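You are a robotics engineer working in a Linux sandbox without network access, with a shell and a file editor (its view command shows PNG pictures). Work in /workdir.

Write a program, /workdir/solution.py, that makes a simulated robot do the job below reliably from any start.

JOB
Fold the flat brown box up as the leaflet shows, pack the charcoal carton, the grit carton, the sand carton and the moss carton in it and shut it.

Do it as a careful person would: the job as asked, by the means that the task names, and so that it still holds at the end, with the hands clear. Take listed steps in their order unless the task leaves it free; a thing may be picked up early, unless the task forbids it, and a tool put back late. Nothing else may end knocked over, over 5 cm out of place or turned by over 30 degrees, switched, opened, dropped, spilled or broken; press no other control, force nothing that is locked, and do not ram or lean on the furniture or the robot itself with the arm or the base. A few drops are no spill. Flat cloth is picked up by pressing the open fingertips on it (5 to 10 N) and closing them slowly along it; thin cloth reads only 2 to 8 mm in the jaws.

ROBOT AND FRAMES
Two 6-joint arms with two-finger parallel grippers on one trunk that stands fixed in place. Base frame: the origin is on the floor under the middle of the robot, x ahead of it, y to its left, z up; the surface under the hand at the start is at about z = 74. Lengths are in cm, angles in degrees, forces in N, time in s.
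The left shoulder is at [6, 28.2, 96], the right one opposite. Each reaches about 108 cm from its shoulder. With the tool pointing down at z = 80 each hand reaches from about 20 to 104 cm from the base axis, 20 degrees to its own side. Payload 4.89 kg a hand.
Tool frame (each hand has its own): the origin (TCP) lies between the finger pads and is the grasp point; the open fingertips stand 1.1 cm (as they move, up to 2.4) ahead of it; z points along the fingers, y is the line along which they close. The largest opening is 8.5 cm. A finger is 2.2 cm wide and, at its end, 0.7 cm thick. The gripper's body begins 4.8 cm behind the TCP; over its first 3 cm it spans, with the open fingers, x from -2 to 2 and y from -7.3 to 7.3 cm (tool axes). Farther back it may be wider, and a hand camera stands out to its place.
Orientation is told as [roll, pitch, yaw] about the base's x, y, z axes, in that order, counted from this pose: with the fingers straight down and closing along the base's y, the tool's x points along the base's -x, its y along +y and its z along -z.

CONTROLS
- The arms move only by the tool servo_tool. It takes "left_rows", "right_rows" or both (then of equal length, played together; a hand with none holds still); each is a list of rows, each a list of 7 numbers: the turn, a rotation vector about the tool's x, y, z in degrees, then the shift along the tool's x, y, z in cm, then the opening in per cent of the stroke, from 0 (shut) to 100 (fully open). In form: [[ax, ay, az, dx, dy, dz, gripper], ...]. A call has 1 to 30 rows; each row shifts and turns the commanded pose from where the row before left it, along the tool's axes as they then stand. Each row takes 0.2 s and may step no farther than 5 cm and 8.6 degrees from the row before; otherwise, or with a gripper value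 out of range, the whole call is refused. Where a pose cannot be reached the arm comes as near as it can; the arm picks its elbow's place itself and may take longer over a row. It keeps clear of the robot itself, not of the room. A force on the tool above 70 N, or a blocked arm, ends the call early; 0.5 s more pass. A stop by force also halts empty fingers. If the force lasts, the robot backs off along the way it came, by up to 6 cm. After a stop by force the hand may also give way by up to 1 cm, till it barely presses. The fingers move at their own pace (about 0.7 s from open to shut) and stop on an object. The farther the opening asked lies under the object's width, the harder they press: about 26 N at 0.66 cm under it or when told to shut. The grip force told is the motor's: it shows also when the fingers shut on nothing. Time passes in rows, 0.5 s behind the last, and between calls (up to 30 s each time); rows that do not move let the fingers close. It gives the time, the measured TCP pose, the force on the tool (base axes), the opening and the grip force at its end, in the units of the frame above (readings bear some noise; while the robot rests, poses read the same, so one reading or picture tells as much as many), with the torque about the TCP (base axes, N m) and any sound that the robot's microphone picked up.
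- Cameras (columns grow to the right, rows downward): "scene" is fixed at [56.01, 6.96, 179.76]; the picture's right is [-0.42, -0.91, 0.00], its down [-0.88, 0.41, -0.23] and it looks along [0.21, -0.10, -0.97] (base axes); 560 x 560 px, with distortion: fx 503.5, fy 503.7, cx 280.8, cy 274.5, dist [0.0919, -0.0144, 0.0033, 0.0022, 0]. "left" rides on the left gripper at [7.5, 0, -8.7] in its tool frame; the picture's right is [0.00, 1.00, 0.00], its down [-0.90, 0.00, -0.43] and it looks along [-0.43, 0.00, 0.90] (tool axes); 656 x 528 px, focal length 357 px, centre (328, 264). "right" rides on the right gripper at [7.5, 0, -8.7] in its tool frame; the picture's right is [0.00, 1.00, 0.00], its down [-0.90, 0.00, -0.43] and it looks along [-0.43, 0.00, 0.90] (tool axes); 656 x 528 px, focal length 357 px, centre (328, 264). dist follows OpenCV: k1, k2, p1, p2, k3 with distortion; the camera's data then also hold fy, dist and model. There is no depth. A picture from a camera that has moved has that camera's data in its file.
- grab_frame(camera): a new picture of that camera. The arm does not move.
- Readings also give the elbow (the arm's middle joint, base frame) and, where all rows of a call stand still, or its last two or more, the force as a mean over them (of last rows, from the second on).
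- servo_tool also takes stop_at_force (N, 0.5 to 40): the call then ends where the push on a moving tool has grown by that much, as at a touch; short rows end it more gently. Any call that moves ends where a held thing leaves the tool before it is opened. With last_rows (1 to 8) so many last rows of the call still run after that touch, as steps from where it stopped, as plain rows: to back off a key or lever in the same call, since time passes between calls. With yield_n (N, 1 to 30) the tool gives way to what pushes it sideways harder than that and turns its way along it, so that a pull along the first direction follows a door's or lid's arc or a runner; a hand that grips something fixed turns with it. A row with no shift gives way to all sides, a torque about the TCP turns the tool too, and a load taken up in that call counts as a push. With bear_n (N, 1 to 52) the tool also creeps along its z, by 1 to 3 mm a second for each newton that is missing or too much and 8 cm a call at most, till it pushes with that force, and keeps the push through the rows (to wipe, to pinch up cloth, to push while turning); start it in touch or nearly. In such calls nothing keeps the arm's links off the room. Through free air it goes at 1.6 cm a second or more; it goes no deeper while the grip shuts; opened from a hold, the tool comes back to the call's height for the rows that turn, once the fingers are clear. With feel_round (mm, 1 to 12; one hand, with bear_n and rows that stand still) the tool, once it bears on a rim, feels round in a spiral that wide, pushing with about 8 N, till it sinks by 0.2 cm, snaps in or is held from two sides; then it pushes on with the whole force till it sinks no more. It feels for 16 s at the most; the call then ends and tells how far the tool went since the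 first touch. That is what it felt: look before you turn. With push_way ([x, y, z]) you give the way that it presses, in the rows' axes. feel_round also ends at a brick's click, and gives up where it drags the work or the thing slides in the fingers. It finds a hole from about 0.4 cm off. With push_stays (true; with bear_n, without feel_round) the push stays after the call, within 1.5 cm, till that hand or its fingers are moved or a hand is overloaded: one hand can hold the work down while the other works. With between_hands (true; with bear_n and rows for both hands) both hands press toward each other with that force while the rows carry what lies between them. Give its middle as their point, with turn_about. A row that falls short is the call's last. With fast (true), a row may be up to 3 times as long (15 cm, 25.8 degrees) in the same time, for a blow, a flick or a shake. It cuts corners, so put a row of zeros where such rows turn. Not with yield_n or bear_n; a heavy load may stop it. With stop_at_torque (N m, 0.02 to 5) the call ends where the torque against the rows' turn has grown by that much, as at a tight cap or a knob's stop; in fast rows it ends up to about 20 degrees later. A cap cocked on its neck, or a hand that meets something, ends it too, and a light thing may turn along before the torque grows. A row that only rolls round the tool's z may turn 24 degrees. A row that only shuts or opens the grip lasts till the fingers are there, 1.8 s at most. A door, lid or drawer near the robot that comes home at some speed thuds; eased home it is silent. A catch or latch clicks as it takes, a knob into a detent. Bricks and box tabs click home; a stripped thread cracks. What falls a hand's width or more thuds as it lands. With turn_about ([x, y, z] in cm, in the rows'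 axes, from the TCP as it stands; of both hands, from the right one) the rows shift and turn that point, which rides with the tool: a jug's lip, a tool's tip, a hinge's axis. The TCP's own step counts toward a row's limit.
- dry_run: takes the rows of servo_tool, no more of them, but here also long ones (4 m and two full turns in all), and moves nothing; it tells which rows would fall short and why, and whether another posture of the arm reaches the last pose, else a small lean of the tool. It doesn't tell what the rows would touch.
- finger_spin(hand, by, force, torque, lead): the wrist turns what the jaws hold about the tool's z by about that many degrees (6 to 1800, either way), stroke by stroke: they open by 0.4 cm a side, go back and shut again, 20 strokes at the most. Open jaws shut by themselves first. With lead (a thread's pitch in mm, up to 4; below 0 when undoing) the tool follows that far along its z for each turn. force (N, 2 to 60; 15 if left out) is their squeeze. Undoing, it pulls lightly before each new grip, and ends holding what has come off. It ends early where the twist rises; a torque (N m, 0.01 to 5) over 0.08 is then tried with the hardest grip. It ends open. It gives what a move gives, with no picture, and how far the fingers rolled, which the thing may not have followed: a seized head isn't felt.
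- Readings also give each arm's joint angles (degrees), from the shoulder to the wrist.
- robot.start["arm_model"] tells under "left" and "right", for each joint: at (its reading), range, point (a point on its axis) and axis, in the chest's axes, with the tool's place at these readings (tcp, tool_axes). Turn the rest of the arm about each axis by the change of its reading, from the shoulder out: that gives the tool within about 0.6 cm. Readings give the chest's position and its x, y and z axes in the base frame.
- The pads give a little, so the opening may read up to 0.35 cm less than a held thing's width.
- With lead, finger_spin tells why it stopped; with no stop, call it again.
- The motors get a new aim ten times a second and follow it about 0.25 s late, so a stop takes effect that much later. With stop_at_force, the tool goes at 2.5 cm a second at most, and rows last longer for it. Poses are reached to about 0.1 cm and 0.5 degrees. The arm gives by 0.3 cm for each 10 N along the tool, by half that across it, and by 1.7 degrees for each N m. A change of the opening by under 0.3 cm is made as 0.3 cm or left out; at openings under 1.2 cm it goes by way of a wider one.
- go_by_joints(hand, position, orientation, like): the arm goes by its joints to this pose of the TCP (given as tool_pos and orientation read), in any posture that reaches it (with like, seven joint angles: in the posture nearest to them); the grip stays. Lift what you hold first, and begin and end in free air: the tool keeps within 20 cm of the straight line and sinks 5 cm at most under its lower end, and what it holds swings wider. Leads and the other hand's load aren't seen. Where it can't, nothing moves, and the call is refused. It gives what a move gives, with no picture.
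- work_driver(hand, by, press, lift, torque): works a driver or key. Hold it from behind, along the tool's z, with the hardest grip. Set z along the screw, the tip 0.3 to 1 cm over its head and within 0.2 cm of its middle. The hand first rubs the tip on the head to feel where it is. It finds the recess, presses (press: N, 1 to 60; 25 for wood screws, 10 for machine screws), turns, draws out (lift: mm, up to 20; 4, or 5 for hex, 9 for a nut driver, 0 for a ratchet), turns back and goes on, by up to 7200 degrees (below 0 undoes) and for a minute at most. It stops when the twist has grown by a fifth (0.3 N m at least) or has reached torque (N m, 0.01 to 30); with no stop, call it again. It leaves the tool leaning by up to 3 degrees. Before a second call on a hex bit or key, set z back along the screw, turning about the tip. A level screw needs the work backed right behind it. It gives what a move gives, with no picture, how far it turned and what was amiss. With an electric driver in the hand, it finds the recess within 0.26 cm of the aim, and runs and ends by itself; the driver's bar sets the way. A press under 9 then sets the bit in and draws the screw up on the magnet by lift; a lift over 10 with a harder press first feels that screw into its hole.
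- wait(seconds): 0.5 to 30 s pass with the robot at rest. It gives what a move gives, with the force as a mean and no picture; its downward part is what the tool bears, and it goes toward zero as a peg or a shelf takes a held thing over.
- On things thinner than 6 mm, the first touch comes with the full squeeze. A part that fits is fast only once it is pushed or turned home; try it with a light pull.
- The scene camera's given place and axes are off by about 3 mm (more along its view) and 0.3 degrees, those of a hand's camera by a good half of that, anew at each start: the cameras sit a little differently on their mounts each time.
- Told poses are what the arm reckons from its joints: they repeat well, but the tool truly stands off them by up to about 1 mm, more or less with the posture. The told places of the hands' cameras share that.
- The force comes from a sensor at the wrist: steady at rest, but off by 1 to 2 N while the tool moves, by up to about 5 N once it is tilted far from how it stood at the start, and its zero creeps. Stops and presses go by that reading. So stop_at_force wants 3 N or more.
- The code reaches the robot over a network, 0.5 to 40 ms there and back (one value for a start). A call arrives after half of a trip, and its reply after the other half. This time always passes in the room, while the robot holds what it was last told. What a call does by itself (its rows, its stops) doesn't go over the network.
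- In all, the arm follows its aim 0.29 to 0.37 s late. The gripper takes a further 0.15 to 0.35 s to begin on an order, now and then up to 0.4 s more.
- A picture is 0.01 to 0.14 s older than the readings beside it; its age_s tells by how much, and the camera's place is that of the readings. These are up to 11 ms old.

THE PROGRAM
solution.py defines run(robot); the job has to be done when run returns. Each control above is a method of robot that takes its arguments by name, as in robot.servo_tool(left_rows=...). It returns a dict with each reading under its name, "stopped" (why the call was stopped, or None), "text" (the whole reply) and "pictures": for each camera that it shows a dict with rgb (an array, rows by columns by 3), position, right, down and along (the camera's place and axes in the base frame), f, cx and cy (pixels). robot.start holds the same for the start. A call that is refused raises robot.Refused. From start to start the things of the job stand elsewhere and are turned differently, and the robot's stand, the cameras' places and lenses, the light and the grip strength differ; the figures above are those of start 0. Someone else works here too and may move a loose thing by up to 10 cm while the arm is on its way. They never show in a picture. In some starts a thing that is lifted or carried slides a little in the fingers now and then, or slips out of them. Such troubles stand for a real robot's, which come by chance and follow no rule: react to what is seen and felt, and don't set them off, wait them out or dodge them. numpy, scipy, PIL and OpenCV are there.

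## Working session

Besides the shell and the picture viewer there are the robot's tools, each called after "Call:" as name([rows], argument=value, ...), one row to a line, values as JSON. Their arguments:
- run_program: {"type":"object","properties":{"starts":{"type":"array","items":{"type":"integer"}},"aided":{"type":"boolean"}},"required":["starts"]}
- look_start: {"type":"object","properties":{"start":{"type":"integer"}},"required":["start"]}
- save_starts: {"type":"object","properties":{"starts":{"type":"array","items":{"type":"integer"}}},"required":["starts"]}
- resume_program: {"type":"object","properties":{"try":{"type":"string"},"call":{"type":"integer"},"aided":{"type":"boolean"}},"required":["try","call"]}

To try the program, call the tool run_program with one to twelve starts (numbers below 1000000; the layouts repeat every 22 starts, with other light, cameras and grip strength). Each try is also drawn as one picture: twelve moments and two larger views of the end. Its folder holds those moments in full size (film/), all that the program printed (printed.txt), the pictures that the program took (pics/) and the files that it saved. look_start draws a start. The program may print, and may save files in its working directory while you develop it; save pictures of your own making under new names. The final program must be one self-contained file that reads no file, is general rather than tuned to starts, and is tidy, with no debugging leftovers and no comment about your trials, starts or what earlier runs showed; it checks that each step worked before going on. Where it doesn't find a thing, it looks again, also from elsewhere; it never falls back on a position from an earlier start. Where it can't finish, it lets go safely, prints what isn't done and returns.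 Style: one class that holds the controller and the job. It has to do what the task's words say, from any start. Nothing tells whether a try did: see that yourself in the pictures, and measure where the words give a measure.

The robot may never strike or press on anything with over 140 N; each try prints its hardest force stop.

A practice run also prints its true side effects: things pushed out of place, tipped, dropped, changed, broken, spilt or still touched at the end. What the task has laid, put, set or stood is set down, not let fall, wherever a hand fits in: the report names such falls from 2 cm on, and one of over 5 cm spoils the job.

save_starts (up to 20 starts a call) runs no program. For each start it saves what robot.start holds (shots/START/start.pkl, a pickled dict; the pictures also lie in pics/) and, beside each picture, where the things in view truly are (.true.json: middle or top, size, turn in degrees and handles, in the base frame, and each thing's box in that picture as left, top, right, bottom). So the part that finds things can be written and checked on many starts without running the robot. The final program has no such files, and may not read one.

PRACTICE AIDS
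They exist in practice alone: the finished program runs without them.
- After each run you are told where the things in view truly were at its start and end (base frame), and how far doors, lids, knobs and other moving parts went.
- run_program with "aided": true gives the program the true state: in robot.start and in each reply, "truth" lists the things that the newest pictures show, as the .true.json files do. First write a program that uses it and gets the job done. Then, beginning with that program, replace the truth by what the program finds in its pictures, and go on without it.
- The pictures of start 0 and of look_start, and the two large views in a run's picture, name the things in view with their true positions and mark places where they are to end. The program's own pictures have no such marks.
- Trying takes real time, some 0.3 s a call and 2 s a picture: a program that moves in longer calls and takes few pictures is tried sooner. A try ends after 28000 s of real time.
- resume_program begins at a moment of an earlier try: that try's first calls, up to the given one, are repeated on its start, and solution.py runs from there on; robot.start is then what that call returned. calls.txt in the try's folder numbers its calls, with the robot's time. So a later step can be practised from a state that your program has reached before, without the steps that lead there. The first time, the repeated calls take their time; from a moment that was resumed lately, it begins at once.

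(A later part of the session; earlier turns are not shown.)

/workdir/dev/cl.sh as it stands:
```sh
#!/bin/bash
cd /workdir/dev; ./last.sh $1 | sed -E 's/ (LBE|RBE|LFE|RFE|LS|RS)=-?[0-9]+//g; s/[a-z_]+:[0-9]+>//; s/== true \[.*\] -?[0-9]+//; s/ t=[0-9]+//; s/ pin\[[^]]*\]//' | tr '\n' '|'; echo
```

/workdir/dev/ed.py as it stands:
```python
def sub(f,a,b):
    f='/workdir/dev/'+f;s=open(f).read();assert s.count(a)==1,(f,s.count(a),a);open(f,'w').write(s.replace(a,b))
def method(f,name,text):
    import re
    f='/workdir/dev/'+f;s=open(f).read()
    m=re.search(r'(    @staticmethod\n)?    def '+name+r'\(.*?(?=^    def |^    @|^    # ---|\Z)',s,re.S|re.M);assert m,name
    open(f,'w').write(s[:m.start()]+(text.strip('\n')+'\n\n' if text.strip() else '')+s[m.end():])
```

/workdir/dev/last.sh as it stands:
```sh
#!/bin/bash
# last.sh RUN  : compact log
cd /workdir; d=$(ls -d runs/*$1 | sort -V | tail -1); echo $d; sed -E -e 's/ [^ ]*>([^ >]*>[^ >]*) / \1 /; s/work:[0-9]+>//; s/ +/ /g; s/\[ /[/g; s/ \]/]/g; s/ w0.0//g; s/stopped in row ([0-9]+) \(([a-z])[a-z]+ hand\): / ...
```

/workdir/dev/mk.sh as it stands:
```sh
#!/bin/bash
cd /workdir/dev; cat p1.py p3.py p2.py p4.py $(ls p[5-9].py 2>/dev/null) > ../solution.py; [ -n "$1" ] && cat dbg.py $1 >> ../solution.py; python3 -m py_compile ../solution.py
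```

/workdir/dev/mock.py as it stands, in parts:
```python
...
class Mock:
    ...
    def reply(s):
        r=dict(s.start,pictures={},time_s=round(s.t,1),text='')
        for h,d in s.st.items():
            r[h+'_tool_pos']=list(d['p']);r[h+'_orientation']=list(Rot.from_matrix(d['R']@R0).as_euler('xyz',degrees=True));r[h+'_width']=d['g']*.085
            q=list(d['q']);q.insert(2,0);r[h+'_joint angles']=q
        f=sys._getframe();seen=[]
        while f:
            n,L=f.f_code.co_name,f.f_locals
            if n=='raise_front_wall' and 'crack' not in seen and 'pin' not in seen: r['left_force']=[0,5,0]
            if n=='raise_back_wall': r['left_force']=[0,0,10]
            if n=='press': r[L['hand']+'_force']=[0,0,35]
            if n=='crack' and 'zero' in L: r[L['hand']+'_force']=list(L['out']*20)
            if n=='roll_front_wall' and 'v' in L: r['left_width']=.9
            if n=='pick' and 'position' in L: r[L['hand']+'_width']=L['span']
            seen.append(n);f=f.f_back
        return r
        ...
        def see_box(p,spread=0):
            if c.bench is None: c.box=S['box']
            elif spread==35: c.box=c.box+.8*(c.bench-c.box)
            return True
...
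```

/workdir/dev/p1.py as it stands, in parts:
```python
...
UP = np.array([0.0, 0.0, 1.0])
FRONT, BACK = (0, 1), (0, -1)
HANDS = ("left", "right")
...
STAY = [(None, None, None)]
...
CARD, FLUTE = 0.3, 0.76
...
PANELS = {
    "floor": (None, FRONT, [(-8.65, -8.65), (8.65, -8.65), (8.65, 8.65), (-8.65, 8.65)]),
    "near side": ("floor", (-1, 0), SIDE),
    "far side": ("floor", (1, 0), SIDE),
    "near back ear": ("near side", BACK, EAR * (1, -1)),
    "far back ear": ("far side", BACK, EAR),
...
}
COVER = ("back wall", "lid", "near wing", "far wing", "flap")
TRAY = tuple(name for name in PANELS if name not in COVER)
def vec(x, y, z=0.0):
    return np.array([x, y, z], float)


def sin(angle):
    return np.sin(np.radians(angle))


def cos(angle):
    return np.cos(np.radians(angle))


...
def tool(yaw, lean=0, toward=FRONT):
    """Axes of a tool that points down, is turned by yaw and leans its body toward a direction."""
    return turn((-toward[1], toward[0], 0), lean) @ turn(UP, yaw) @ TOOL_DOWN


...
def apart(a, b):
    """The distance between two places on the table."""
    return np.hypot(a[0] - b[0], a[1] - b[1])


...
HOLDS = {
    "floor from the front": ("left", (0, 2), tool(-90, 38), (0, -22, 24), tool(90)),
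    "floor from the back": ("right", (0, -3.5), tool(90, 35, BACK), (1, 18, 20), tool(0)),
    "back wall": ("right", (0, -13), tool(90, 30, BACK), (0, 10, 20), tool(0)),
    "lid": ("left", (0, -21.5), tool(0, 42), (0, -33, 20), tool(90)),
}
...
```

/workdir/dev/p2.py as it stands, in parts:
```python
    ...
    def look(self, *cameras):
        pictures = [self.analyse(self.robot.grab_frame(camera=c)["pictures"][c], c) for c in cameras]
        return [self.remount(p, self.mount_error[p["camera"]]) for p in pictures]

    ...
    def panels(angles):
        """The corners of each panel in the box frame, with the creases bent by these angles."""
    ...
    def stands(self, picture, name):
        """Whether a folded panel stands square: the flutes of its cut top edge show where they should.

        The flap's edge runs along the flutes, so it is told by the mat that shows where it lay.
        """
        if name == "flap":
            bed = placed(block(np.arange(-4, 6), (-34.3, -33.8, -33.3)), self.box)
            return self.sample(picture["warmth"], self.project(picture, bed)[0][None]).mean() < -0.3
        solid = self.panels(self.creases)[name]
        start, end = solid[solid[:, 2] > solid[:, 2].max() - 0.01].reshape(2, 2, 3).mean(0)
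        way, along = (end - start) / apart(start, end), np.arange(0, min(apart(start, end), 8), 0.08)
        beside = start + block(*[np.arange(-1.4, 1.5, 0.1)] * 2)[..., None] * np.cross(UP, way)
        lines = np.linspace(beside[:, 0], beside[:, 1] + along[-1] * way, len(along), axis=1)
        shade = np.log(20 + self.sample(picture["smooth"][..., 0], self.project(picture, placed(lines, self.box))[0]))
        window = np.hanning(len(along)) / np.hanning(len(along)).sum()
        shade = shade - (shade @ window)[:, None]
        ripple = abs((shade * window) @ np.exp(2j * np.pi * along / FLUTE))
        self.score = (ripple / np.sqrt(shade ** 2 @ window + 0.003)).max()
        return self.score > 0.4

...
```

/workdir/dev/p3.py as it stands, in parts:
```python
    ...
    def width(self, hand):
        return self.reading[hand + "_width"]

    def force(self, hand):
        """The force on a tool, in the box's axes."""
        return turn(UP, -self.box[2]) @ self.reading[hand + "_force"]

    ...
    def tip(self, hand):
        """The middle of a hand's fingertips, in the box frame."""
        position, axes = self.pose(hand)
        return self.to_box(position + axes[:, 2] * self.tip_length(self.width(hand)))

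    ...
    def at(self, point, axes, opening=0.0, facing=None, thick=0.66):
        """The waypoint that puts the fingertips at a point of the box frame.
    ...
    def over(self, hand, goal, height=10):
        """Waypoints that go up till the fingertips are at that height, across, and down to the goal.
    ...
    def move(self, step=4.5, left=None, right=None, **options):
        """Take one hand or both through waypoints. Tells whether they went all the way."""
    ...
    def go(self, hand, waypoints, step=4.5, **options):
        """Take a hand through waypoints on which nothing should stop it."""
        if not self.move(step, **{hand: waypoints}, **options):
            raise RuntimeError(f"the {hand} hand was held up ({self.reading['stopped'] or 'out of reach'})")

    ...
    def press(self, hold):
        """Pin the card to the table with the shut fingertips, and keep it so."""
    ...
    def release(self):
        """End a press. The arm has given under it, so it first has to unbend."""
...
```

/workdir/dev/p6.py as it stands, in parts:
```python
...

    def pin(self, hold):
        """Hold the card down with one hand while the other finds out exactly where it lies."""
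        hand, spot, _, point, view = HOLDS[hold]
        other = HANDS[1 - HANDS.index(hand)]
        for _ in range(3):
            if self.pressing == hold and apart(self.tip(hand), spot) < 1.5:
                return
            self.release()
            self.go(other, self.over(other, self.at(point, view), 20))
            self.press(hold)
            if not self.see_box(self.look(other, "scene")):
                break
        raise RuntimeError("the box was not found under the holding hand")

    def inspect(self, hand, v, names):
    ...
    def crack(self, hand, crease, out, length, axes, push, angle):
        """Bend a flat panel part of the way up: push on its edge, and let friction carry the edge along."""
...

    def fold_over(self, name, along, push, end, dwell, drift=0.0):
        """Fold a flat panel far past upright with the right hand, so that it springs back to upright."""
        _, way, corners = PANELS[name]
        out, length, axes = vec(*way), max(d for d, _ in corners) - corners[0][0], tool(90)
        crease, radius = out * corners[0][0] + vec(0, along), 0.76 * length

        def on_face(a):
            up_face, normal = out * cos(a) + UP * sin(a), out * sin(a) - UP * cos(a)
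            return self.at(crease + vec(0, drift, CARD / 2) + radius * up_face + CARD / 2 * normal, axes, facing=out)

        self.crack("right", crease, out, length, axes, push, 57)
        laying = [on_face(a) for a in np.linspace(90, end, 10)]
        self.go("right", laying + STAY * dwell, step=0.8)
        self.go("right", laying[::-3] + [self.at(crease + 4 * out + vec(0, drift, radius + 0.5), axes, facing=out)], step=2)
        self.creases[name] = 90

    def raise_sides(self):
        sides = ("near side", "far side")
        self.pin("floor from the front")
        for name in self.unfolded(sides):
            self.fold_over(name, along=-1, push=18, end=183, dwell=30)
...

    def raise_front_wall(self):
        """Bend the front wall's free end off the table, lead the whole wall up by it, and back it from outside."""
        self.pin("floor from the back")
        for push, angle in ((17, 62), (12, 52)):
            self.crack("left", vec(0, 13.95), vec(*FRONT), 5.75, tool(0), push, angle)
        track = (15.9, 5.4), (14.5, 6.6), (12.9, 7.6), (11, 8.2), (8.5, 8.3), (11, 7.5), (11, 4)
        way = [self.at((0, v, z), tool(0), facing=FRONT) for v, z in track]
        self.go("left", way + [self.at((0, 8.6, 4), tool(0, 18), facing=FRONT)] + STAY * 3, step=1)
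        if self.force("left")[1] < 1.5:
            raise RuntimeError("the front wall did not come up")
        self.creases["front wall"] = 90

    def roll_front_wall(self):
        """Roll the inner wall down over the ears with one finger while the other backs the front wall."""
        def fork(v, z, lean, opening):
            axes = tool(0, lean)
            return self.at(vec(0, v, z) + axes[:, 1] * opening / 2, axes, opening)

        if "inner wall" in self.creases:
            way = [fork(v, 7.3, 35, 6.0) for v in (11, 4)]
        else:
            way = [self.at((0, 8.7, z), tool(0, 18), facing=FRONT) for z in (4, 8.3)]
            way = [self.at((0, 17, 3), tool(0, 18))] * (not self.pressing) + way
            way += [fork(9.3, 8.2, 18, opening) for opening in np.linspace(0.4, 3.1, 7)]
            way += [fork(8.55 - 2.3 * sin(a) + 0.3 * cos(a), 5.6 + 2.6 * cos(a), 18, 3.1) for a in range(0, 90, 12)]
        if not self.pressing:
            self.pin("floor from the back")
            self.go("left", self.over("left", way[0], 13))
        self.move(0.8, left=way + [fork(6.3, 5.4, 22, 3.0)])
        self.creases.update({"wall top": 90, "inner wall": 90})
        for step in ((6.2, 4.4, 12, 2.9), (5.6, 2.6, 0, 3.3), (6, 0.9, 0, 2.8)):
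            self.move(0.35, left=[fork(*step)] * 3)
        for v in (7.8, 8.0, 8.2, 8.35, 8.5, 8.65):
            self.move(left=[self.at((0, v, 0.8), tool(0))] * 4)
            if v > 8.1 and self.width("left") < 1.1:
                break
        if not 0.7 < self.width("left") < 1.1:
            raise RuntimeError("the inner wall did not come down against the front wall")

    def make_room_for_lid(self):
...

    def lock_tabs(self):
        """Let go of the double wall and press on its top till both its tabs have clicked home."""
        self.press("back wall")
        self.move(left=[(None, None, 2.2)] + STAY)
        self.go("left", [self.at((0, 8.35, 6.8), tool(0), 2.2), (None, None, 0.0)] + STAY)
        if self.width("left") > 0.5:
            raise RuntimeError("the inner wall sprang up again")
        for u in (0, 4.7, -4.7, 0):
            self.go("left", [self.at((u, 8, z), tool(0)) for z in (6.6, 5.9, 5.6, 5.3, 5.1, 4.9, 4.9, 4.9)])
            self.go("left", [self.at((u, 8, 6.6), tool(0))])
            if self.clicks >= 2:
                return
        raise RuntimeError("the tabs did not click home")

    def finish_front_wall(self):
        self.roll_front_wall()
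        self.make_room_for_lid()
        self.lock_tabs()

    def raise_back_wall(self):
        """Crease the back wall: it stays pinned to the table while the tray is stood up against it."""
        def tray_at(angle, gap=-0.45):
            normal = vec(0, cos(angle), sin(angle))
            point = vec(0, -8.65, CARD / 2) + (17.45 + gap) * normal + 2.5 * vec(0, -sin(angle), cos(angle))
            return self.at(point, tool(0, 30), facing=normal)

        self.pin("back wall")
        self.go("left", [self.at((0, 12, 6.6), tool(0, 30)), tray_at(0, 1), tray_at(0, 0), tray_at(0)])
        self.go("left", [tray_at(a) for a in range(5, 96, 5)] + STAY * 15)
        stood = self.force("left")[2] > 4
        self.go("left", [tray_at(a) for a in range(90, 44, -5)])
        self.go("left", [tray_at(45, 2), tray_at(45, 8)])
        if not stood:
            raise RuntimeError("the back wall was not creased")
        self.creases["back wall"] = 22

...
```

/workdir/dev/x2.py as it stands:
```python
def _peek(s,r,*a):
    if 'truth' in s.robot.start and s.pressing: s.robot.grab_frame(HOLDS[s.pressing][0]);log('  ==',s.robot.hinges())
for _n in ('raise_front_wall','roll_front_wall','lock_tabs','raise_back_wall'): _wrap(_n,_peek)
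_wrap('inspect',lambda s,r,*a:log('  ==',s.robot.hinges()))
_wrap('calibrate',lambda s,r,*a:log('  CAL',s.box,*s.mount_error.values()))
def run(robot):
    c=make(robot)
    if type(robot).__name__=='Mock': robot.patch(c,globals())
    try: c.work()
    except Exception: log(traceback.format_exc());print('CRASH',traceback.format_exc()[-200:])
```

```bash
cd /workdir/dev && python3 - <<'E'
from ed import *
method('p6.py','pin','''
    def pin(self, hold):
        """Hold the card down with one hand while the other finds out exactly where it lies."""
        hand, spot, _, point, view = HOLDS[hold]
        other = HANDS[1 - HANDS.index(hand)]
        for _ in range(4):
            if self.pressing == hold and apart(self.tip(hand), spot) < 1.5:
                return
            self.release()
            self.go(other, self.over(other, self.at(point, view), 20))
            self.press(hold)
            self.see_box(self.look(other, "scene"))
        raise RuntimeError("the box did not stay under the holding hand")
''')
method('p6.py','fold_over','''
    def fold_over(self, name, along, push, end, dwell, drift=0.0):
        """Fold a flat panel far past upright with the right hand, so that it springs back to upright."""
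        _, way, corners = PANELS[name]
        out, length, axes = vec(*way), max(d for d, _ in corners) - corners[0][0], tool(90)
        crease, radius = out * corners[0][0] + vec(0, along), 0.76 * length

        def spot(r, z, aside=0.0):
            return self.at(crease + r * out + vec(0, aside, z), axes, facing=out)

        self.crack("right", crease, out, length, axes, push, 55)
        # The panel now stands off the table, so the fingertips can take it again from lower down.
        rising = [spot((length - 0.1) * cos(a) + CARD / 2 * sin(a), length * sin(a) - 0.7) for a in range(14, 90, 9)]
        laying = [spot(radius * cos(a) + CARD / 2 * sin(a), radius * sin(a) + CARD / 2 * (1 - cos(a)), drift)
                  for a in np.linspace(90, end, 10)]
        self.go("right", [spot(length + 1, z) for z in (0.8 * length, 0.6, 0.6)] + rising, step=1)
        self.go("right", laying + STAY * dwell, step=0.8)
        self.go("right", laying[::-3] + [spot(4, radius + 0.5, drift)], step=2)
        self.creases[name] = 90
''')
method('p6.py','raise_front_wall','''
    def raise_front_wall(self):
        """Bend the front wall's free end off the table, lead the whole wall up by it, and push it against the ears."""
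        self.pin("floor from the back")
        for push, angle in ((17, 62), (12, 52)):
            self.crack("left", vec(0, 13.95), vec(*FRONT), 5.75, tool(0), push, angle)
        track = (0, 15.9, 5.4), (0, 14.5, 6.6), (0, 12.9, 7.6), (0, 11, 8.2), (0, 8.5, 8.3), (0, 12, 7.5), (PINCH, 13, 3.5)
        self.go("left", [self.at(point, tool(0), facing=FRONT) for point in track], step=1)
        self.go("left", [self.at((PINCH, 11.5, 3.7), tool(0, 18), facing=FRONT)] * 3)
        zero = self.force("left")[1]
        for v in (8.7, 8.5, 8.3, 8.1):
            self.go("left", [self.at((PINCH, v, 4), tool(0, 18), facing=FRONT)] * 4, step=1)
            if self.force("left")[1] - zero > 2.5:
                self.creases["front wall"] = 90
                return
        raise RuntimeError("the front wall did not come up")
''')
method('p6.py','roll_front_wall','''
    def roll_front_wall(self):
        """Roll the inner wall down over the ears with one finger while the other backs the front wall."""
        def fork(v, z, lean, opening):
            axes = tool(0, lean)
            return self.at(vec(PINCH, v, z) + axes[:, 1] * opening / 2, axes, opening)

        way = [self.at((PINCH, 8.7, z), tool(0, 18), facing=FRONT) for z in (4, 8.3)]
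        way += [fork(9.3, 8.2, 18, opening) for opening in np.linspace(0.4, 3.1, 7)]
        way += [fork(8.55 - 2.3 * sin(a) + 0.3 * cos(a), 5.6 + 2.6 * cos(a), 18, 3.1) for a in range(0, 90, 12)]
        if not self.pressing:
            # After a setback the wall leans outward, and its inner part may hang over the ears already.
            sprung = [fork(*step) for step in ((10.5, 7.5, 45, 6), (5, 7.5, 40, 5.3), (6.2, 6.2, 32, 3.3))]
            way = sprung if "inner wall" in self.creases else [self.at((PINCH, 17, 3), tool(0, 18))] + way
            self.pin("floor from the back")
            self.go("left", self.over("left", way[0], 13))
        self.move(0.8, left=way + [fork(6.3, 5.4, 22, 3.0)])
        self.creases.update({"wall top": 90, "inner wall": 90})
        for step in ((6.2, 4.4, 12, 2.9), (5.6, 2.6, 0, 3.3), (6, 0.9, 0, 2.8)):
            self.move(0.35, left=[fork(*step)] * 3)
        for v in (7.8, 8.0, 8.2, 8.35, 8.5, 8.65):
            self.move(left=[self.at((PINCH, v, 0.8), tool(0))] * 4)
            if v > 8.1 and self.width("left") < 1.1:
                break
        if not 0.7 < self.width("left") < 1.1:
            raise RuntimeError("the inner wall did not come down against the front wall")
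''')
method('p6.py','lock_tabs','''
    def lock_tabs(self):
        """Press on the double wall's top while the pinch works its tabs into their slots, till both have clicked."""
        def top(v, z):
            return self.at((6.5, v, z), tool(90, 25, BACK))

        def pinch(*openings):
            for opening in openings:
                self.move(left=[(None, None, opening)] + STAY)

        pinch(1.25)
        self.go("right", [top(-4, 12), top(8, 7.8), top(8, 6.2)])
        for v, z in ((7.55, 4.1), (7.5, 3.8), (7.45, 3.4), (7.4, 3.0)):
            self.go("right", [top(v, z)] + STAY * 2, step=0.3)
            pinch(0, 1.25)
            if self.clicks >= 2:
                break
        self.move(right=[top(8, 6.5), top(7, 8.5), top(-4, 14)], step=1.2)
        pinch(2.4 if self.clicks >= 2 else 7)
        self.go("left", [(self.aim["left"][0] + 8 * UP, None, None)], step=2)
        if self.clicks < 2:
            raise RuntimeError("the tabs did not click home")
''')
sub('p2.py','solid = self.panels(self.creases)[name]','solid = self.panels({**self.creases, "back wall": 0})[name]')
sub('p1.py','COVER = (','PINCH = -4.0\nCOVER = (')
sub('p6.py','self.go("left", [self.at((0, 12, 6.6), tool(0, 30)), tray_at(0, 1)','self.go("left", [self.at((0, 12, 8), tool(0, 30)), tray_at(0, 1)')
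sub('mock.py',"if n=='raise_front_wall' and 'crack' not in seen and 'pin' not in seen:","if n=='raise_front_wall' and 'zero' in L:")
E
./mk.sh x2.py; python3 mock.py 8; python3 mock.py 4; python3 mock.py 2
```

```text
call 68 ['right'] gap 0.6 err 0.0 elbow 55 post 24.4 w5 0.91 wall 25 tab 4.4 attempt:1045 finish_front_wall:964 lock_tabs:949 go:222 [[66.0, 14.0, 77.0], [76.0, 13.0, 82.0]]
call 69 ['right'] gap 0.7 err 0.0 elbow 56 post 24.4 w5 0.92 wall 36 tab 4.4 attempt:1045 finish_front_wall:964 lock_tabs:951 go:222 [[66.0, 14.0, 77.0], [76.0, 12.0, 80.0]]
call 70 ['left'] gap 1.1 err 0.0 elbow 96 post 24.4 w5 1.00 wall 36 tab 4.4 attempt:1045 finish_front_wall:964 lock_tabs:952 pinch:946 [[66.0, 14.0, 77.0], [76.0, 12.0, 80.0]]
call 71 ['left'] gap 1.1 err 0.0 elbow 96 post 24.4 w5 1.00 wall 36 tab 4.4 attempt:1045 finish_front_wall:964 lock_tabs:952 pinch:946 [[66.0, 14.0, 77.0], [76.0, 12.0, 80.0]]
call 72 ['right'] gap 0.6 err 0.0 elbow 55 post 24.4 w5 0.91 wall 30 tab 4.4 attempt:1045 finish_front_wall:964 lock_tabs:955 [[66.0, 14.0, 77.0], [76.0, 1.0, 90.0]]
[99, 99, 99, 99, 99]
The box is folded, packed and shut.
8 calls 158 t 385 ch:l0 gr:l0 sa:l-16 mo:l0
call 68 ['right'] gap 0.6 err 0.0 elbow 62 post 21.7 w5 0.91 wall 30 tab 4.4 attempt:1045 finish_front_wall:964 lock_tabs:949 go:222 [[70.0, -1.0, 77.0], [81.0, -2.0, 82.0]]
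call 69 ['right'] gap 0.7 err 0.0 elbow 63 post 21.7 w5 0.91 wall 44 tab 4.4 attempt:1045 finish_front_wall:964 lock_tabs:951 go:222 [[70.0, -1.0, 77.0], [81.0, -2.0, 80.0]]
call 70 ['left'] gap 1.1 err 0.0 elbow 72 post 21.7 w5 1.00 wall 44 tab 4.4 attempt:1045 finish_front_wall:964 lock_tabs:952 pinch:946 [[70.0, -1.0, 77.0], [81.0, -2.0, 80.0]]
call 71 ['left'] gap 1.1 err 0.0 elbow 72 post 21.7 w5 1.00 wall 44 tab 4.4 attempt:1045 finish_front_wall:964 lock_tabs:952 pinch:946 [[70.0, -1.0, 77.0], [81.0, -2.0, 80.0]]
call 72 ['right'] gap 0.6 err 0.0 elbow 63 post 21.7 w5 0.91 wall 38 tab 4.4 attempt:1045 finish_front_wall:964 lock_tabs:955 [[70.0, -1.0, 77.0], [81.0, -14.0, 90.0]]
[99, 99, 99, 99, 99]
The box is folded, packed and shut.
4 calls 169 t 401 ch:l0 gr:r-18 sa:l0 mo:l-22L>(88,11) mo:l0
call 77 ['right'] gap 0.6 err 0.0 elbow 76 post 19.6 w5 0.91 wall 33 tab 4.4 attempt:1045 finish_front_wall:964 lock_tabs:949 go:222 [[66.0, -4.0, 77.0], [76.0, -5.0, 82.0]]
call 78 ['right'] gap 0.7 err 0.0 elbow 77 post 19.6 w5 0.91 wall 48 tab 4.4 attempt:1045 finish_front_wall:964 lock_tabs:951 go:222 [[66.0, -4.0, 77.0], [76.0, -5.0, 80.0]]
call 79 ['left'] gap 1.1 err 0.0 elbow 77 post 19.6 w5 1.00 wall 48 tab 4.4 attempt:1045 finish_front_wall:964 lock_tabs:952 pinch:946 [[66.0, -4.0, 77.0], [76.0, -5.0, 80.0]]
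call 80 ['left'] gap 1.1 err 0.0 elbow 77 post 19.6 w5 1.00 wall 48 tab 4.4 attempt:1045 finish_front_wall:964 lock_tabs:952 pinch:946 [[66.0, -4.0, 77.0], [76.0, -5.0, 80.0]]
call 81 ['right'] gap 0.6 err 0.0 elbow 76 post 19.6 w5 0.91 wall 40 tab 4.4 attempt:1045 finish_front_wall:964 lock_tabs:955 [[66.0, -4.0, 77.0], [76.0, -17.0, 90.0]]
[99, 99, 99, 99, 99]
The box is folded, packed and shut.
2 calls 176 t 418 gr:l0>(67,7) ch:l0 gr:l0 sa:l-34>(85,4) sa:l0 mo:l-14
```

```bash
cd /workdir/dev && python3 - <<'E'
from ed import *
sub('p1.py','PINCH = -4.0','PINCH = -4.5')
sub('p6.py','tool(90, 25, BACK))\n\n        def pinch','tool(90, 29, BACK))\n\n        def pinch')
E
./mk.sh x2.py; python3 mock.py 8 | cut -c1-100
```

```text
call 68 ['right'] gap 1.3 err 0.0 elbow 58 post 24.8 w5 0.88 wall 25 tab 4.4 attempt:1045 finish_fro
call 69 ['right'] gap 1.4 err 0.0 elbow 58 post 24.8 w5 0.89 wall 36 tab 4.4 attempt:1045 finish_fro
call 72 ['right'] gap 1.3 err 0.0 elbow 58 post 24.8 w5 0.88 wall 29 tab 4.4 attempt:1045 finish_fro
[99, 99, 99, 99, 99]
The box is folded, packed and shut.
8 calls 158 t 385 ch:l0 gr:l0 sa:l-16 mo:l0
```

Call:
run_program(starts=[2,8,19], aided=true)

```text
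start 2: the program ran to its end; ended at 412 s after 213 calls; force stops 1, the hardest at 70 N; side effects: none; picture: runs/054_start2/film.png
truly, at the start (base frame, cm): flat brown box middle [75.2, -25.1, 74.1], turned 150.0 degrees; charcoal carton middle [87.4, 7.7, 75.0], turned 85.0 degrees; flat brown box inside top [75.2, -25.2, 74.3], turned 150.0 degrees; grit carton middle [66.8, 1.7, 75.0], turned 25.0 degrees; sand carton middle [98.0, -3.0, 75.0], turned -178.0 degrees; moss carton middle [97.1, 10.1, 75.0], turned -1.0 degrees; flat brown box lid middle [64.2, -44.3, 74.1], turned to -0.0 degrees (shut 90.0, open 0.0); flat brown box left lid wing middle [73.0, -49.7, 74.1], turned to 0.0 degrees (shut 90.0, open 0.0); flat brown box back wall middle [69.6, -34.9, 74.1], turned to -0.0 degrees (shut 90.0, open 0.0); flat brown box lid flap middle [59.1, -53.3, 74.1], turned to 0.0 degrees (shut 90.0, open 0.0); flat brown box right lid wing middle [55.2, -39.5, 74.1], turned to 0.0 degrees (shut 90.0, open 0.0); finial middle [68.2, 23.4, 75.4], turned -90.0 degrees; flat brown box left back ear middle [79.5, -40.5, 74.1], turned to 0.0 degrees (shut 90.0, open 0.0); finial middle [72.8, 23.4, 75.4], turned -90.0 degrees; finial middle [68.2, 28.0, 75.4], turned -90.0 degrees; flat brown box right back ear middle [59.8, -29.2, 74.1], turned to 0.0 degrees (shut 90.0, open 0.0)
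truly, at the end (base frame, cm): flat brown box middle [69.8, -27.0, 74.1], turned -176.0 degrees; charcoal carton middle [87.4, 7.7, 75.0], turned 85.0 degrees; flat brown box inside top [69.8, -27.2, 74.3], turned -176.0 degrees; grit carton middle [66.9, 7.0, 75.0], turned 25.0 degrees; sand carton middle [98.0, -3.0, 75.0], turned -178.0 degrees; moss carton middle [97.1, 10.1, 75.0], turned -1.0 degrees; flat brown box inner wall middle [68.9, -14.8, 81.5], turned to 36.1 degrees (shut 90.0, open 0.0); flat brown box wall top middle [69.0, -14.9, 78.6], turned to 4.4 degrees (shut 90.0, open 0.0); flat brown box right back ear middle [64.4, -35.9, 77.1], turned to 87.7 degrees (shut 90.0, open 0.0); flat brown box left back ear middle [76.4, -34.9, 77.1], turned to 90.0 degrees (shut 90.0, open 0.0); flat brown box front wall middle [69.1, -16.7, 76.2], turned to 51.2 degrees (shut 90.0, open 0.0); flat brown box right front ear middle [63.2, -19.1, 77.1], turned to 89.1 degrees (shut 90.0, open 0.0); flat brown box left front ear middle [75.3, -18.3, 77.1], turned to 88.8 degrees (shut 90.0, open 0.0); flat brown box right side middle [60.9, -27.7, 76.8], turned to 84.1 degrees (shut 90.0, open 0.0); flat brown box left side middle [78.7, -26.4, 76.8], turned to 83.2 degrees (shut 90.0, open 0.0); flat brown box back wall middle [70.6, -38.3, 74.1], turned to -0.0 degrees (shut 90.0, open 0.0)
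truly, parts that move: flat brown box lid turns from 90 (shut) to 0 (open) degrees: -0 at the start, -0.2 to -0 on the way, -0 at the end; flat brown box left lid wing turns from 90 (shut) to 0 (open) degrees: 0 at the start, 0 to 0.5 on the way, 0.4 at the end; flat brown box back wall turns from 90 (shut) to 0 (open) degrees: -0 at the start, -0.1 to 0.4 on the way, -0 at the end; flat brown box lid flap turns from 90 (shut) to 0 (open) degrees: 0 at the start, 0 to 0.4 on the way, 0.3 at the end; flat brown box right lid wing turns from 90 (shut) to 0 (open) degrees: 0 at the start, 0 to 0.9 on the way, 0.8 at the end; flat brown box left back ear turns from 90 (shut) to 0 (open) degrees: 0 at the start, -78.9 to 167.3 on the way, 90 at the end; flat brown box right back ear turns from 90 (shut) to 0 (open) degrees: 0 at the start, -78.9 to 166.5 on the way, 87.7 at the end; flat brown box left side turns from 90 (shut) to 0 (open) degrees: -0 at the start, -0 to 161.2 on the way, 83.2 at the end
Setback: the right hand was held up (stopped in row 5 (left hand): the force on the tool passed its limit at 70 N (the readings are from after the stop); the commanded pose is now the measured one).
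Setback: the near side did not stay up.
Setback: the front wall did not come up.
Setback: a panel's edge could not be lifted.
Setback: a panel's edge could not be lifted.
Not done: raising the front wall, rolling it over till its tabs click, raising the back wall, folding the wings and the flap in, packing the cartons, shutting the lid.

start 8: the program ran to its end; ended at 559 s after 279 calls; force stops 0; side effects: none; picture: runs/054_start8/film.png
truly, at the start (base frame, cm): flat brown box middle [75.6, -1.2, 74.1], turned -162.0 degrees; charcoal carton middle [71.0, 27.0, 75.0], turned 168.0 degrees; flat brown box inside top [75.7, -1.4, 74.3], turned -162.0 degrees; grit carton middle [85.0, 31.0, 75.0], turned -104.0 degrees; sand carton middle [101.7, 23.0, 75.0], turned -171.0 degrees; moss carton middle [91.0, 17.3, 75.0], turned 6.0 degrees; flat brown box right back ear middle [68.4, -15.5, 74.1], turned to 0.0 degrees (shut 90.0, open 0.0); flat brown box right lid wing middle [72.9, -25.8, 74.1], turned to 0.0 degrees (shut 90.0, open 0.0); flat brown box right side middle [64.9, -4.8, 74.1], turned to -0.0 degrees (shut 90.0, open 0.0); flat brown box back wall middle [79.2, -12.0, 74.1], turned to -0.0 degrees (shut 90.0, open 0.0); flat brown box lid middle [82.5, -22.3, 74.1], turned to 0.0 degrees (shut 90.0, open 0.0); finial middle [68.2, 43.4, 75.4], turned -90.0 degrees; corner post middle [81.8, 46.5, 81.9], turned -90.0 degrees; finial middle [68.2, 48.0, 75.4], turned -90.0 degrees; finial middle [72.8, 43.4, 75.4], turned -90.0 degrees; finial middle [72.8, 48.0, 75.4], turned -90.0 degrees
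truly, at the end (base frame, cm): flat brown box wall top middle [69.6, 14.2, 79.5], turned to 76.3 degrees (shut 90.0, open 0.0); flat brown box lid flap middle [69.6, 13.3, 77.6], turned to 88.4 degrees (shut 90.0, open 0.0); flat brown box front wall middle [69.5, 14.5, 76.8], turned to 89.6 degrees (shut 90.0, open 0.0); flat brown box inner wall middle [69.6, 13.8, 77.0], turned to 102.7 degrees (shut 90.0, open 0.0); corner post middle [81.8, 46.5, 81.9], turned -90.0 degrees; flat brown box lid middle [69.8, 5.1, 79.6], turned to 91.2 degrees (shut 90.0, open 0.0); corner post middle [86.4, 46.5, 81.9], turned -90.0 degrees; flat brown box back wall middle [70.0, -3.0, 76.8], turned to 87.5 degrees (shut 90.0, open 0.0); flat brown box left lid wing middle [77.9, 5.7, 77.6], turned to 92.4 degrees (shut 90.0, open 0.0); corner post middle [91.0, 46.5, 81.9], turned -90.0 degrees; flat brown box left side middle [78.5, 6.1, 76.8], turned to 89.5 degrees (shut 90.0, open 0.0); finial middle [72.8, 43.4, 75.4], turned -90.0 degrees; finial middle [68.2, 43.4, 75.4], turned -90.0 degrees; flat brown box right lid wing middle [61.6, 5.2, 77.6], turned to 90.4 degrees (shut 90.0, open 0.0); flat brown box right side middle [61.1, 5.6, 76.8], turned to 89.5 degrees (shut 90.0, open 0.0); corner post middle [95.6, 46.5, 81.9], turned -90.0 degrees
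truly, parts that move: flat brown box right back ear turns from 90 (shut) to 0 (open) degrees: 0 at the start, -78.9 to 164.7 on the way, 87.5 at the end; flat brown box right lid wing turns from 90 (shut) to 0 (open) degrees: 0 at the start, -0.1 to 168.9 on the way, 90.4 at the end; flat brown box right side turns from 90 (shut) to 0 (open) degrees: -0 at the start, -0.6 to 161.3 on the way, 89.5 at the end; flat brown box back wall turns from 90 (shut) to 0 (open) degrees: -0 at the start, -1.6 to 90.6 on the way, 87.5 at the end; flat brown box lid turns from 90 (shut) to 0 (open) degrees: 0 at the start, -3.2 to 91.8 on the way, 91.2 at the end; flat brown box front wall turns from 90 (shut) to 0 (open) degrees: -0 at the start, -0.1 to 91.8 on the way, 89.6 at the end; flat brown box wall top turns from 90 (shut) to 0 (open) degrees: -0 at the start, -0.1 to 80.6 on the way, 76.3 at the end; flat brown box inner wall turns from 90 (shut) to 0 (open) degrees: -0 at the start, -0 to 123.3 on the way, 102.7 at the end
Setback: the near side did not stay up.
Setback: a panel's edge could not be lifted.
[631, 722, 531, 376, 375]
The box is folded, packed and shut.

start 19: the program ran to its end; ended at 350 s after 186 calls; force stops 0; side effects: none; picture: runs/054_start19/film.png
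truly, at the start (base frame, cm): flat brown box middle [84.6, -5.8, 74.2], turned 158.0 degrees; charcoal carton middle [64.1, 4.2, 75.0], turned 83.0 degrees; flat brown box inside top [84.6, -6.0, 74.3], turned 158.0 degrees; grit carton middle [76.2, 22.7, 75.0], turned -15.0 degrees; sand carton middle [93.7, 24.8, 75.0], turned 40.0 degrees; moss carton middle [66.7, 25.7, 75.0], turned -156.0 degrees; flat brown box right lid wing middle [66.9, -22.9, 74.1], turned to -0.0 degrees (shut 90.0, open 0.0); flat brown box lid middle [76.5, -26.4, 74.1], turned to 0.1 degrees (shut 90.0, open 0.0); flat brown box lid flap middle [72.7, -36.0, 74.1], turned to -0.0 degrees (shut 90.0, open 0.0); flat brown box right back ear middle [70.0, -12.1, 74.2], turned to -0.0 degrees (shut 90.0, open 0.0); flat brown box back wall middle [80.5, -16.3, 74.2], turned to -0.1 degrees (shut 90.0, open 0.0); flat brown box left lid wing middle [86.0, -30.5, 74.1], turned to -0.0 degrees (shut 90.0, open 0.0); finial middle [68.2, 43.4, 75.4], turned -90.0 degrees; finial middle [72.8, 43.4, 75.4], turned -90.0 degrees; finial middle [68.2, 48.0, 75.4], turned -90.0 degrees; flat brown box left back ear middle [91.0, -20.4, 74.2], turned to -0.0 degrees (shut 90.0, open 0.0)
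truly, at the end (base frame, cm): flat brown box middle [69.8, -13.6, 74.1], turned -176.0 degrees; charcoal carton middle [74.2, 31.8, 75.0], turned 84.0 degrees; flat brown box inside top [69.8, -13.8, 74.3], turned -176.0 degrees; grit carton middle [76.2, 22.7, 75.0], turned -15.0 degrees; sand carton middle [93.7, 24.8, 75.0], turned 40.0 degrees; moss carton middle [66.7, 25.7, 75.0], turned -156.0 degrees; flat brown box inner wall middle [69.0, -1.3, 81.5], turned to 35.3 degrees (shut 90.0, open 0.0); flat brown box wall top middle [69.0, -1.4, 78.6], turned to 4.0 degrees (shut 90.0, open 0.0); flat brown box right back ear middle [64.4, -22.4, 77.1], turned to 88.4 degrees (shut 90.0, open 0.0); flat brown box left back ear middle [76.4, -21.5, 77.1], turned to 89.2 degrees (shut 90.0, open 0.0); flat brown box front wall middle [69.1, -3.3, 76.2], turned to 51.4 degrees (shut 90.0, open 0.0); flat brown box left front ear middle [75.3, -4.8, 77.1], turned to 89.0 degrees (shut 90.0, open 0.0); flat brown box right front ear middle [63.3, -5.6, 77.1], turned to 88.6 degrees (shut 90.0, open 0.0); flat brown box right side middle [60.9, -14.2, 76.8], turned to 84.1 degrees (shut 90.0, open 0.0); flat brown box left side middle [78.8, -13.0, 76.8], turned to 82.9 degrees (shut 90.0, open 0.0); flat brown box back wall middle [70.5, -24.9, 74.1], turned to 0.0 degrees (shut 90.0, open 0.0)
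truly, parts that move: flat brown box right lid wing turns from 90 (shut) to 0 (open) degrees: -0 at the start, -0 to 1 on the way, 0.9 at the end; flat brown box lid turns from 90 (shut) to 0 (open) degrees: 0.1 at the start, -0.2 to 0.1 on the way, 0 at the end; flat brown box lid flap turns from 90 (shut) to 0 (open) degrees: -0 at the start, -0 to 0.4 on the way, 0.4 at the end; flat brown box right back ear turns from 90 (shut) to 0 (open) degrees: -0 at the start, -78.9 to 164.5 on the way, 88.4 at the end; flat brown box back wall turns from 90 (shut) to 0 (open) degrees: -0.1 at the start, -0.1 to 0.4 on the way, 0 at the end; flat brown box left lid wing turns from 90 (shut) to 0 (open) degrees: -0 at the start, -0 to 0.7 on the way, 0.6 at the end; flat brown box left back ear turns from 90 (shut) to 0 (open) degrees: -0 at the start, -78.8 to 168.8 on the way, 89.2 at the end; flat brown box right front ear turns from 90 (shut) to 0 (open) degrees: 0 at the start, -78.8 to 164.7 on the way, 88.6 at the end
Setback: the front wall did not come up.
Setback: a panel's edge could not be lifted.
Setback: a panel's edge could not be lifted.
Not done: raising the front wall, rolling it over till its tabs click, raising the back wall, folding the wings and the flap in, packing the cartons, shutting the lid.
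```

View /workdir/runs/054_start8/film.png

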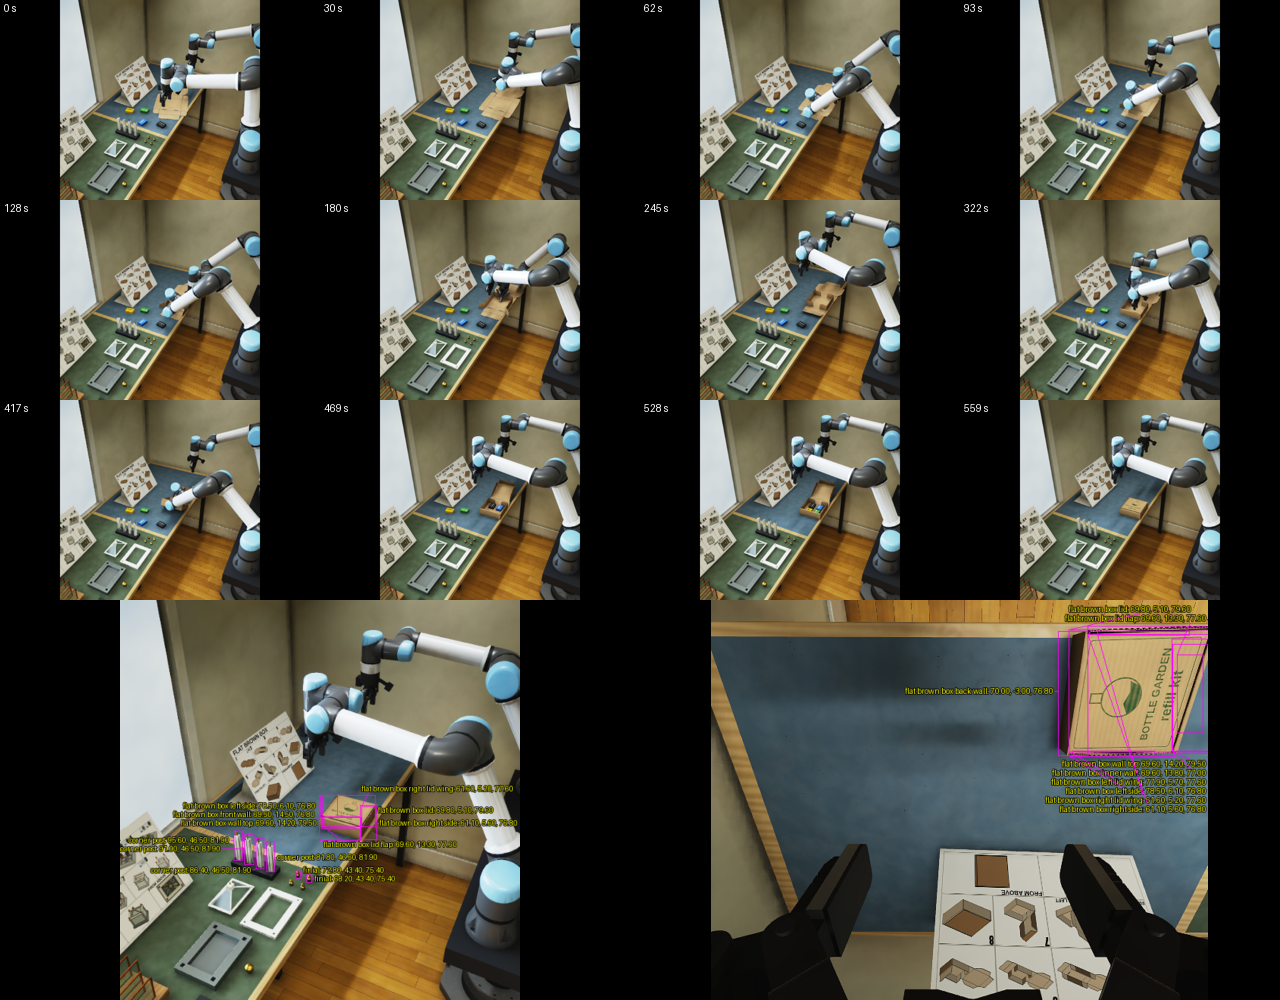

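```bash
cd /workdir/dev; ./last.sh 054_start2 | sed -n '/pin:/,/fold_ear/p' | grep -v -E "withdraw|survey|CARTONS|press:23[12]|pin:7" | sed -E 's/ (LBE|RBE|LFE|RFE)=-?[0-9]+//g; s/[a-z_]+:[0-9]+>//' | cut -c1-130 | head -60;  ./last.sh 054_start19 | sed -n '/raise_front/,/Setback/p' | head -24 | sed -E 's/[a-z_]+:[0-9]+>//' | cut -c1-120
```

```text
 BOX True [69.82 -22.31 -1.58] true [69.8, -22.4, 74.1] -1 
42 t=63 crack:818 r [-15.43 -1.11 -0.48] F[-0.4 -0.1 0.7] pin[-9 2 37] 
43 t=65 crack:821 r [-14.74 -1.14 -0.49] F[-15.4 -2. 3.6] pin[-1 0 34] 
44 t=66 crack:821 r [-14.67 -1.16 -0.48] F[-18.5 -3.6 4.5] pin[1 0 34] 
45 t=69 crack:828 r [-12.44 -1.13 3.77] F[-11.3 -2.2 7.7] pin[2 -0 34] 
46 t=74 fold_over:849 r [-9.92 -1.1 4.7] F[-0.3 0.2 0.1] pin[1 -0 34] 
47 t=80 fold_over:850 r [-5.4 -1.11 0.29] F[-0.3 -0.6 3.] pin[1 -0 34] 
48 t=83 fold_over:850 r [-5.4 -1.11 0.29] F[-0.8 -0.4 2.9] pin[1 -0 34] 
49 t=85 fold_over:851 r [-13.42 -1.14 4.62] F[-0.2 -0. 0.3] pin[2 -0 33] 
50 t=88 crack:818 r [15.23 -1.1 0.01] F[-1.1 -0.8 4.2] pin[3 -1 34] 
51 t=90 crack:821 r [14.7 -1.14 0.] F[-1.2 -0.9 4.1] pin[-1 -1 0] STOP5l the force on the tool passed its limit at 70 N (the readi
PRINT Setback: the right hand was held up (STOP5l the force on the tool passed its limit at 70 N (the readings are from after the 
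 BOX True [69.26 -22.24 -1.22] true [69.3, -22.4, 74.2] -1 
 BOX True [69.28 -22.31 -1.3] true [69.3, -22.4, 74.1] -1 RS=23
67 t=117 crack:818 r [15.29 -0.98 0.01] F[-0.3 1.3 2.6] pin[-9 3 36] 
68 t=119 crack:821 r [14.49 -1. 0.01] F[11.8 1. 3.8] pin[-10 3 36] 
69 t=120 crack:821 r [14.42 -1.01 0.] F[17.7 0.2 3.2] pin[-10 3 36] 
70 t=123 crack:828 r [12.28 -1.03 4.25] F[10.4 -1.4 7.] pin[-10 2 36] 
71 t=127 fold_over:849 r [9.89 -0.96 4.74] F[2.9 -0.6 0.2] pin[-9 2 35] 
72 t=134 fold_over:850 r [5.43 -0.97 1.41] F[-3.8 -2.2 26.3] pin[-7 1 34] 
73 t=136 fold_over:850 r [5.44 -0.97 1.41] F[-3.1 -1.8 26.] pin[-7 1 34] 
74 t=140 fold_over:851 r [13.36 -1.03 4.5] F[-0.6 -0.6 0.5] pin[-8 2 36] 
75 t=143 inspect:798 r [-1.96 -16.97 19.07] F[-0.6 0.1 0.] pin[-7 2 35] 
 BOX True [69.41 -22.26 -1.42] true [69.4, -22.5, 74.1] -1 LS=95 RS=23
 STANDS near side False 0.05
 STANDS far side True 0.65
PRINT Setback: the near side did not stay up.
 BOX True [69.36 -22.29 -1.37] true [69.4, -22.5, 74.1] -1 LS=95 RS=23
 BOX True [69.3 -22.34 -1.25] true [69.4, -22.5, 74.1] -1 LS=94 RS=23
92 t=170 crack:818 r [-15.21 -0.97 -0.46] F[-0.3 -0.4 0.5] pin[-7 3 35] 
93 t=172 crack:821 r [-14.54 -1. -0.48] F[-17.3 -2.5 6.3] pin[-2 0 34] 
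94 t=175 crack:828 r [-12.08 -0.94 3.47] F[-4. 0.5 -1.7] pin[-2 0 34] 
95 t=179 fold_over:849 r [-9.81 -0.94 4.64] F[-4.2 -0.1 0.3] pin[-3 0 35] 
96 t=186 fold_over:850 r [-5.05 -0.92 1.39] F[-6.6 -0.8 28.4] pin[-1 -0 35] 
97 t=189 fold_over:850 r [-5.04 -0.92 1.38] F[-6.6 -0.8 28.4] pin[-1 -0 35] 
98 t=191 fold_over:851 r [-13.23 -0.97 4.64] F[-0.4 -0. 0.5] pin[-3 1 36] 
99 t=195 inspect:798 r [-1.88 -16.98 19.15] F[-0.6 0.2 0.3] pin[-3 0 36] 
 BOX True [69.65 -22.31 -1.26] true [69.6, -22.5, 74.1] -1 LS=94 RS=95
 STANDS near side True 0.66
 STANDS far side True 0.64
 == true [69.6, -22.5, 74.1] -1 LS=94 RS=95
101 t=197 fold_ear:871 r [13.81 -9.56 1.23] F[-1.3 -0.9 0.9] pin[-3 0 35] 
 BOX True [69.61 -22.35 -1.02] true [69.6, -22.5, 74.1] -1 LS=84 RS=85
116 t=233 fold_ear:871 l [13.72 9.74 1.12] F[-0.3 -0.7 -0.6] pin[-7 -0 35] 
 BOX False [69.59 -26.71 3.59] true [69.7, -26.9, 74.1] 4 FW=51 IW=36 LS=83 RS=84 WT=3
152 t=307 crack:818 l [-0.12 21.1 -0.01] F[-0.2 0.7 2.9] pin[-10 2 35] 
153 t=309 crack:821 l [-0.1 20. 0.02] F[-0.9 3. 4.4] pin[-9 2 35] 
154 t=310 crack:821 l [-0.11 19.42 0.] F[-0. 2.8 3.8] pin[-9 1 35] 
155 t=312 crack:821 l [-0.08 18.94 0.01] F[-0.5 2.6 3.7] pin[-9 1 35] 
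156 t=313 crack:821 l [-0.1 18.43 0.01] F[-0.4 3.1 4.7] pin[-9 1 35] 
157 t=314 crack:821 l [-0.11 17.97 0.02] F[-0.2 3.5 4.5] pin[-9 2 35] 
158 t=318 crack:828 l [-0.03 15.92 4.53] F[-0.3 0.3 -0.2] pin[-9 2 36] 
159 t=320 crack:818 l [-0.05 21.07 0.01] F[-1.2 1.6 4.7] pin[-9 0 35] 
160 t=322 crack:821 l [0. 20. 0.02] F[-0.3 4.4 6.4] pin[-9 -0 35] 
161 t=323 crack:821 l [-0.02 19.51 0.02] F[0.2 4.2 6.] pin[-9 -0 35] 
162 t=324 crack:821 l [0.02 18.96 0.03] F[0.2 4. 5.6] pin[-8 -0 35] 
163 t=326 crack:821 l [-0. 18.49 0.03] F[-0.7 4.5 6.7] pin[-8 -1 35] 
164 t=327 crack:821 l [-0.01 17.99 0.01] F[-0.4 6. 8.6] pin[-8 0 34] 
165 t=330 crack:828 l [-0.1 15.98 4.49] F[-0.1 0.7 -0.3] pin[-8 0 35] 
166 t=332 crack:818 l [-0.01 21.14 0.04] F[-0.1 0.9 5.] pin[-6 1 35] 
92 t=192 crack:818 l [0.06 21.21 -0.01] F[-2. 1.2 5.7] pin[-5 -1 34] 
93 t=194 crack:821 l [0.05 20.23 0.01] F[-1.2 7. 6.2] pin[-6 -2 33] 
94 t=195 crack:821 l [0.06 20.1 0.] F[-1.2 16. 7.] pin[-5 -3 33] 
95 t=196 crack:821 l [0.08 20.06 0.] F[-1.6 18.2 7.6] pin[-5 -3 33] 
96 t=200 crack:828 l [0.12 17.16 4.76] F[0.1 6.3 5.1] pin[-5 -4 33] 
97 t=202 crack:818 l [0.04 21.2 0.] F[-0.8 0.2 6.] pin[-5 -4 36] 
98 t=203 crack:821 l [0.09 20.53 0.] F[-1.2 10.7 6.9] pin[-5 -4 35] 
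99 t=206 crack:828 l [0.03 18.06 4.07] F[0.4 2.5 0.1] pin[-5 -4 36] 
100 t=211 raise_front_wall:892 l [-4.19 14.01 3.77] F[4.3 7.5 6.7] pin[-10 -6 35] 
101 t=213 raise_front_wall:893 l [-4.16 12.69 4.42] F[0.4 14.5 16.] pin[-7 -6 34] 
102 t=214 raise_front_wall:896 l [-4.23 9.43 5.19] F[-0.3 4.5 25.3] pin[-6 -5 35] 
103 t=216 raise_front_wall:896 l [-4.21 9.19 5.21] F[-1.7 3.3 25.4] pin[-6 -5 35] 
104 t=217 raise_front_wall:896 l [-4.2 9.07 5.19] F[-0.5 4.3 25.4] pin[-6 -5 35] 
105 t=219 raise_front_wall:896 l [-4.19 8.89 5.18] F[-0.6 5.9 25.1] pin[-6 -5 35] 
PRINT Setback: the front wall did not come up.
115 t=236 pin:791 l [0.95 17.95 20.02] F[0.1 0.4 -0.1] 
116 t=240 press:232 r [-0.06 -3.49 2.76] F[-1.9 -1. 0.7] 
117 t=241 press:233 r [-0.03 -3.5 1.32] F[-1. -1.4 1.7] 
118 t=243 press:234 r [-0.03 -3.51 0.88] F[-10.6 0.6 36.1] 
 BOX True [69.93 -13.38 2.56] true [69.6, -13.4, 74.1] 3 FW=51 IW=35 LBE=89 LFE=89 LS=83 RBE=88 RFE=89 RS=84 WT=3
121 t=245 crack:818 l [-0.15 20.99 -0.02] F[-0.3 0.1 3.4] pin[-10 1 35] 
122 t=247 crack:821 l [-0.12 19.82 -0.02] F[0.4 2.6 3.9] pin[-10 0 36] 
123 t=248 crack:821 l [-0.08 19.37 -0.02] F[-0.8 3.1 4.4] pin[-9 1 36] 
124 t=249 crack:821 l [-0.06 18.89 0.] F[0.2 2.9 4.3] pin[-9 0 35] 
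```

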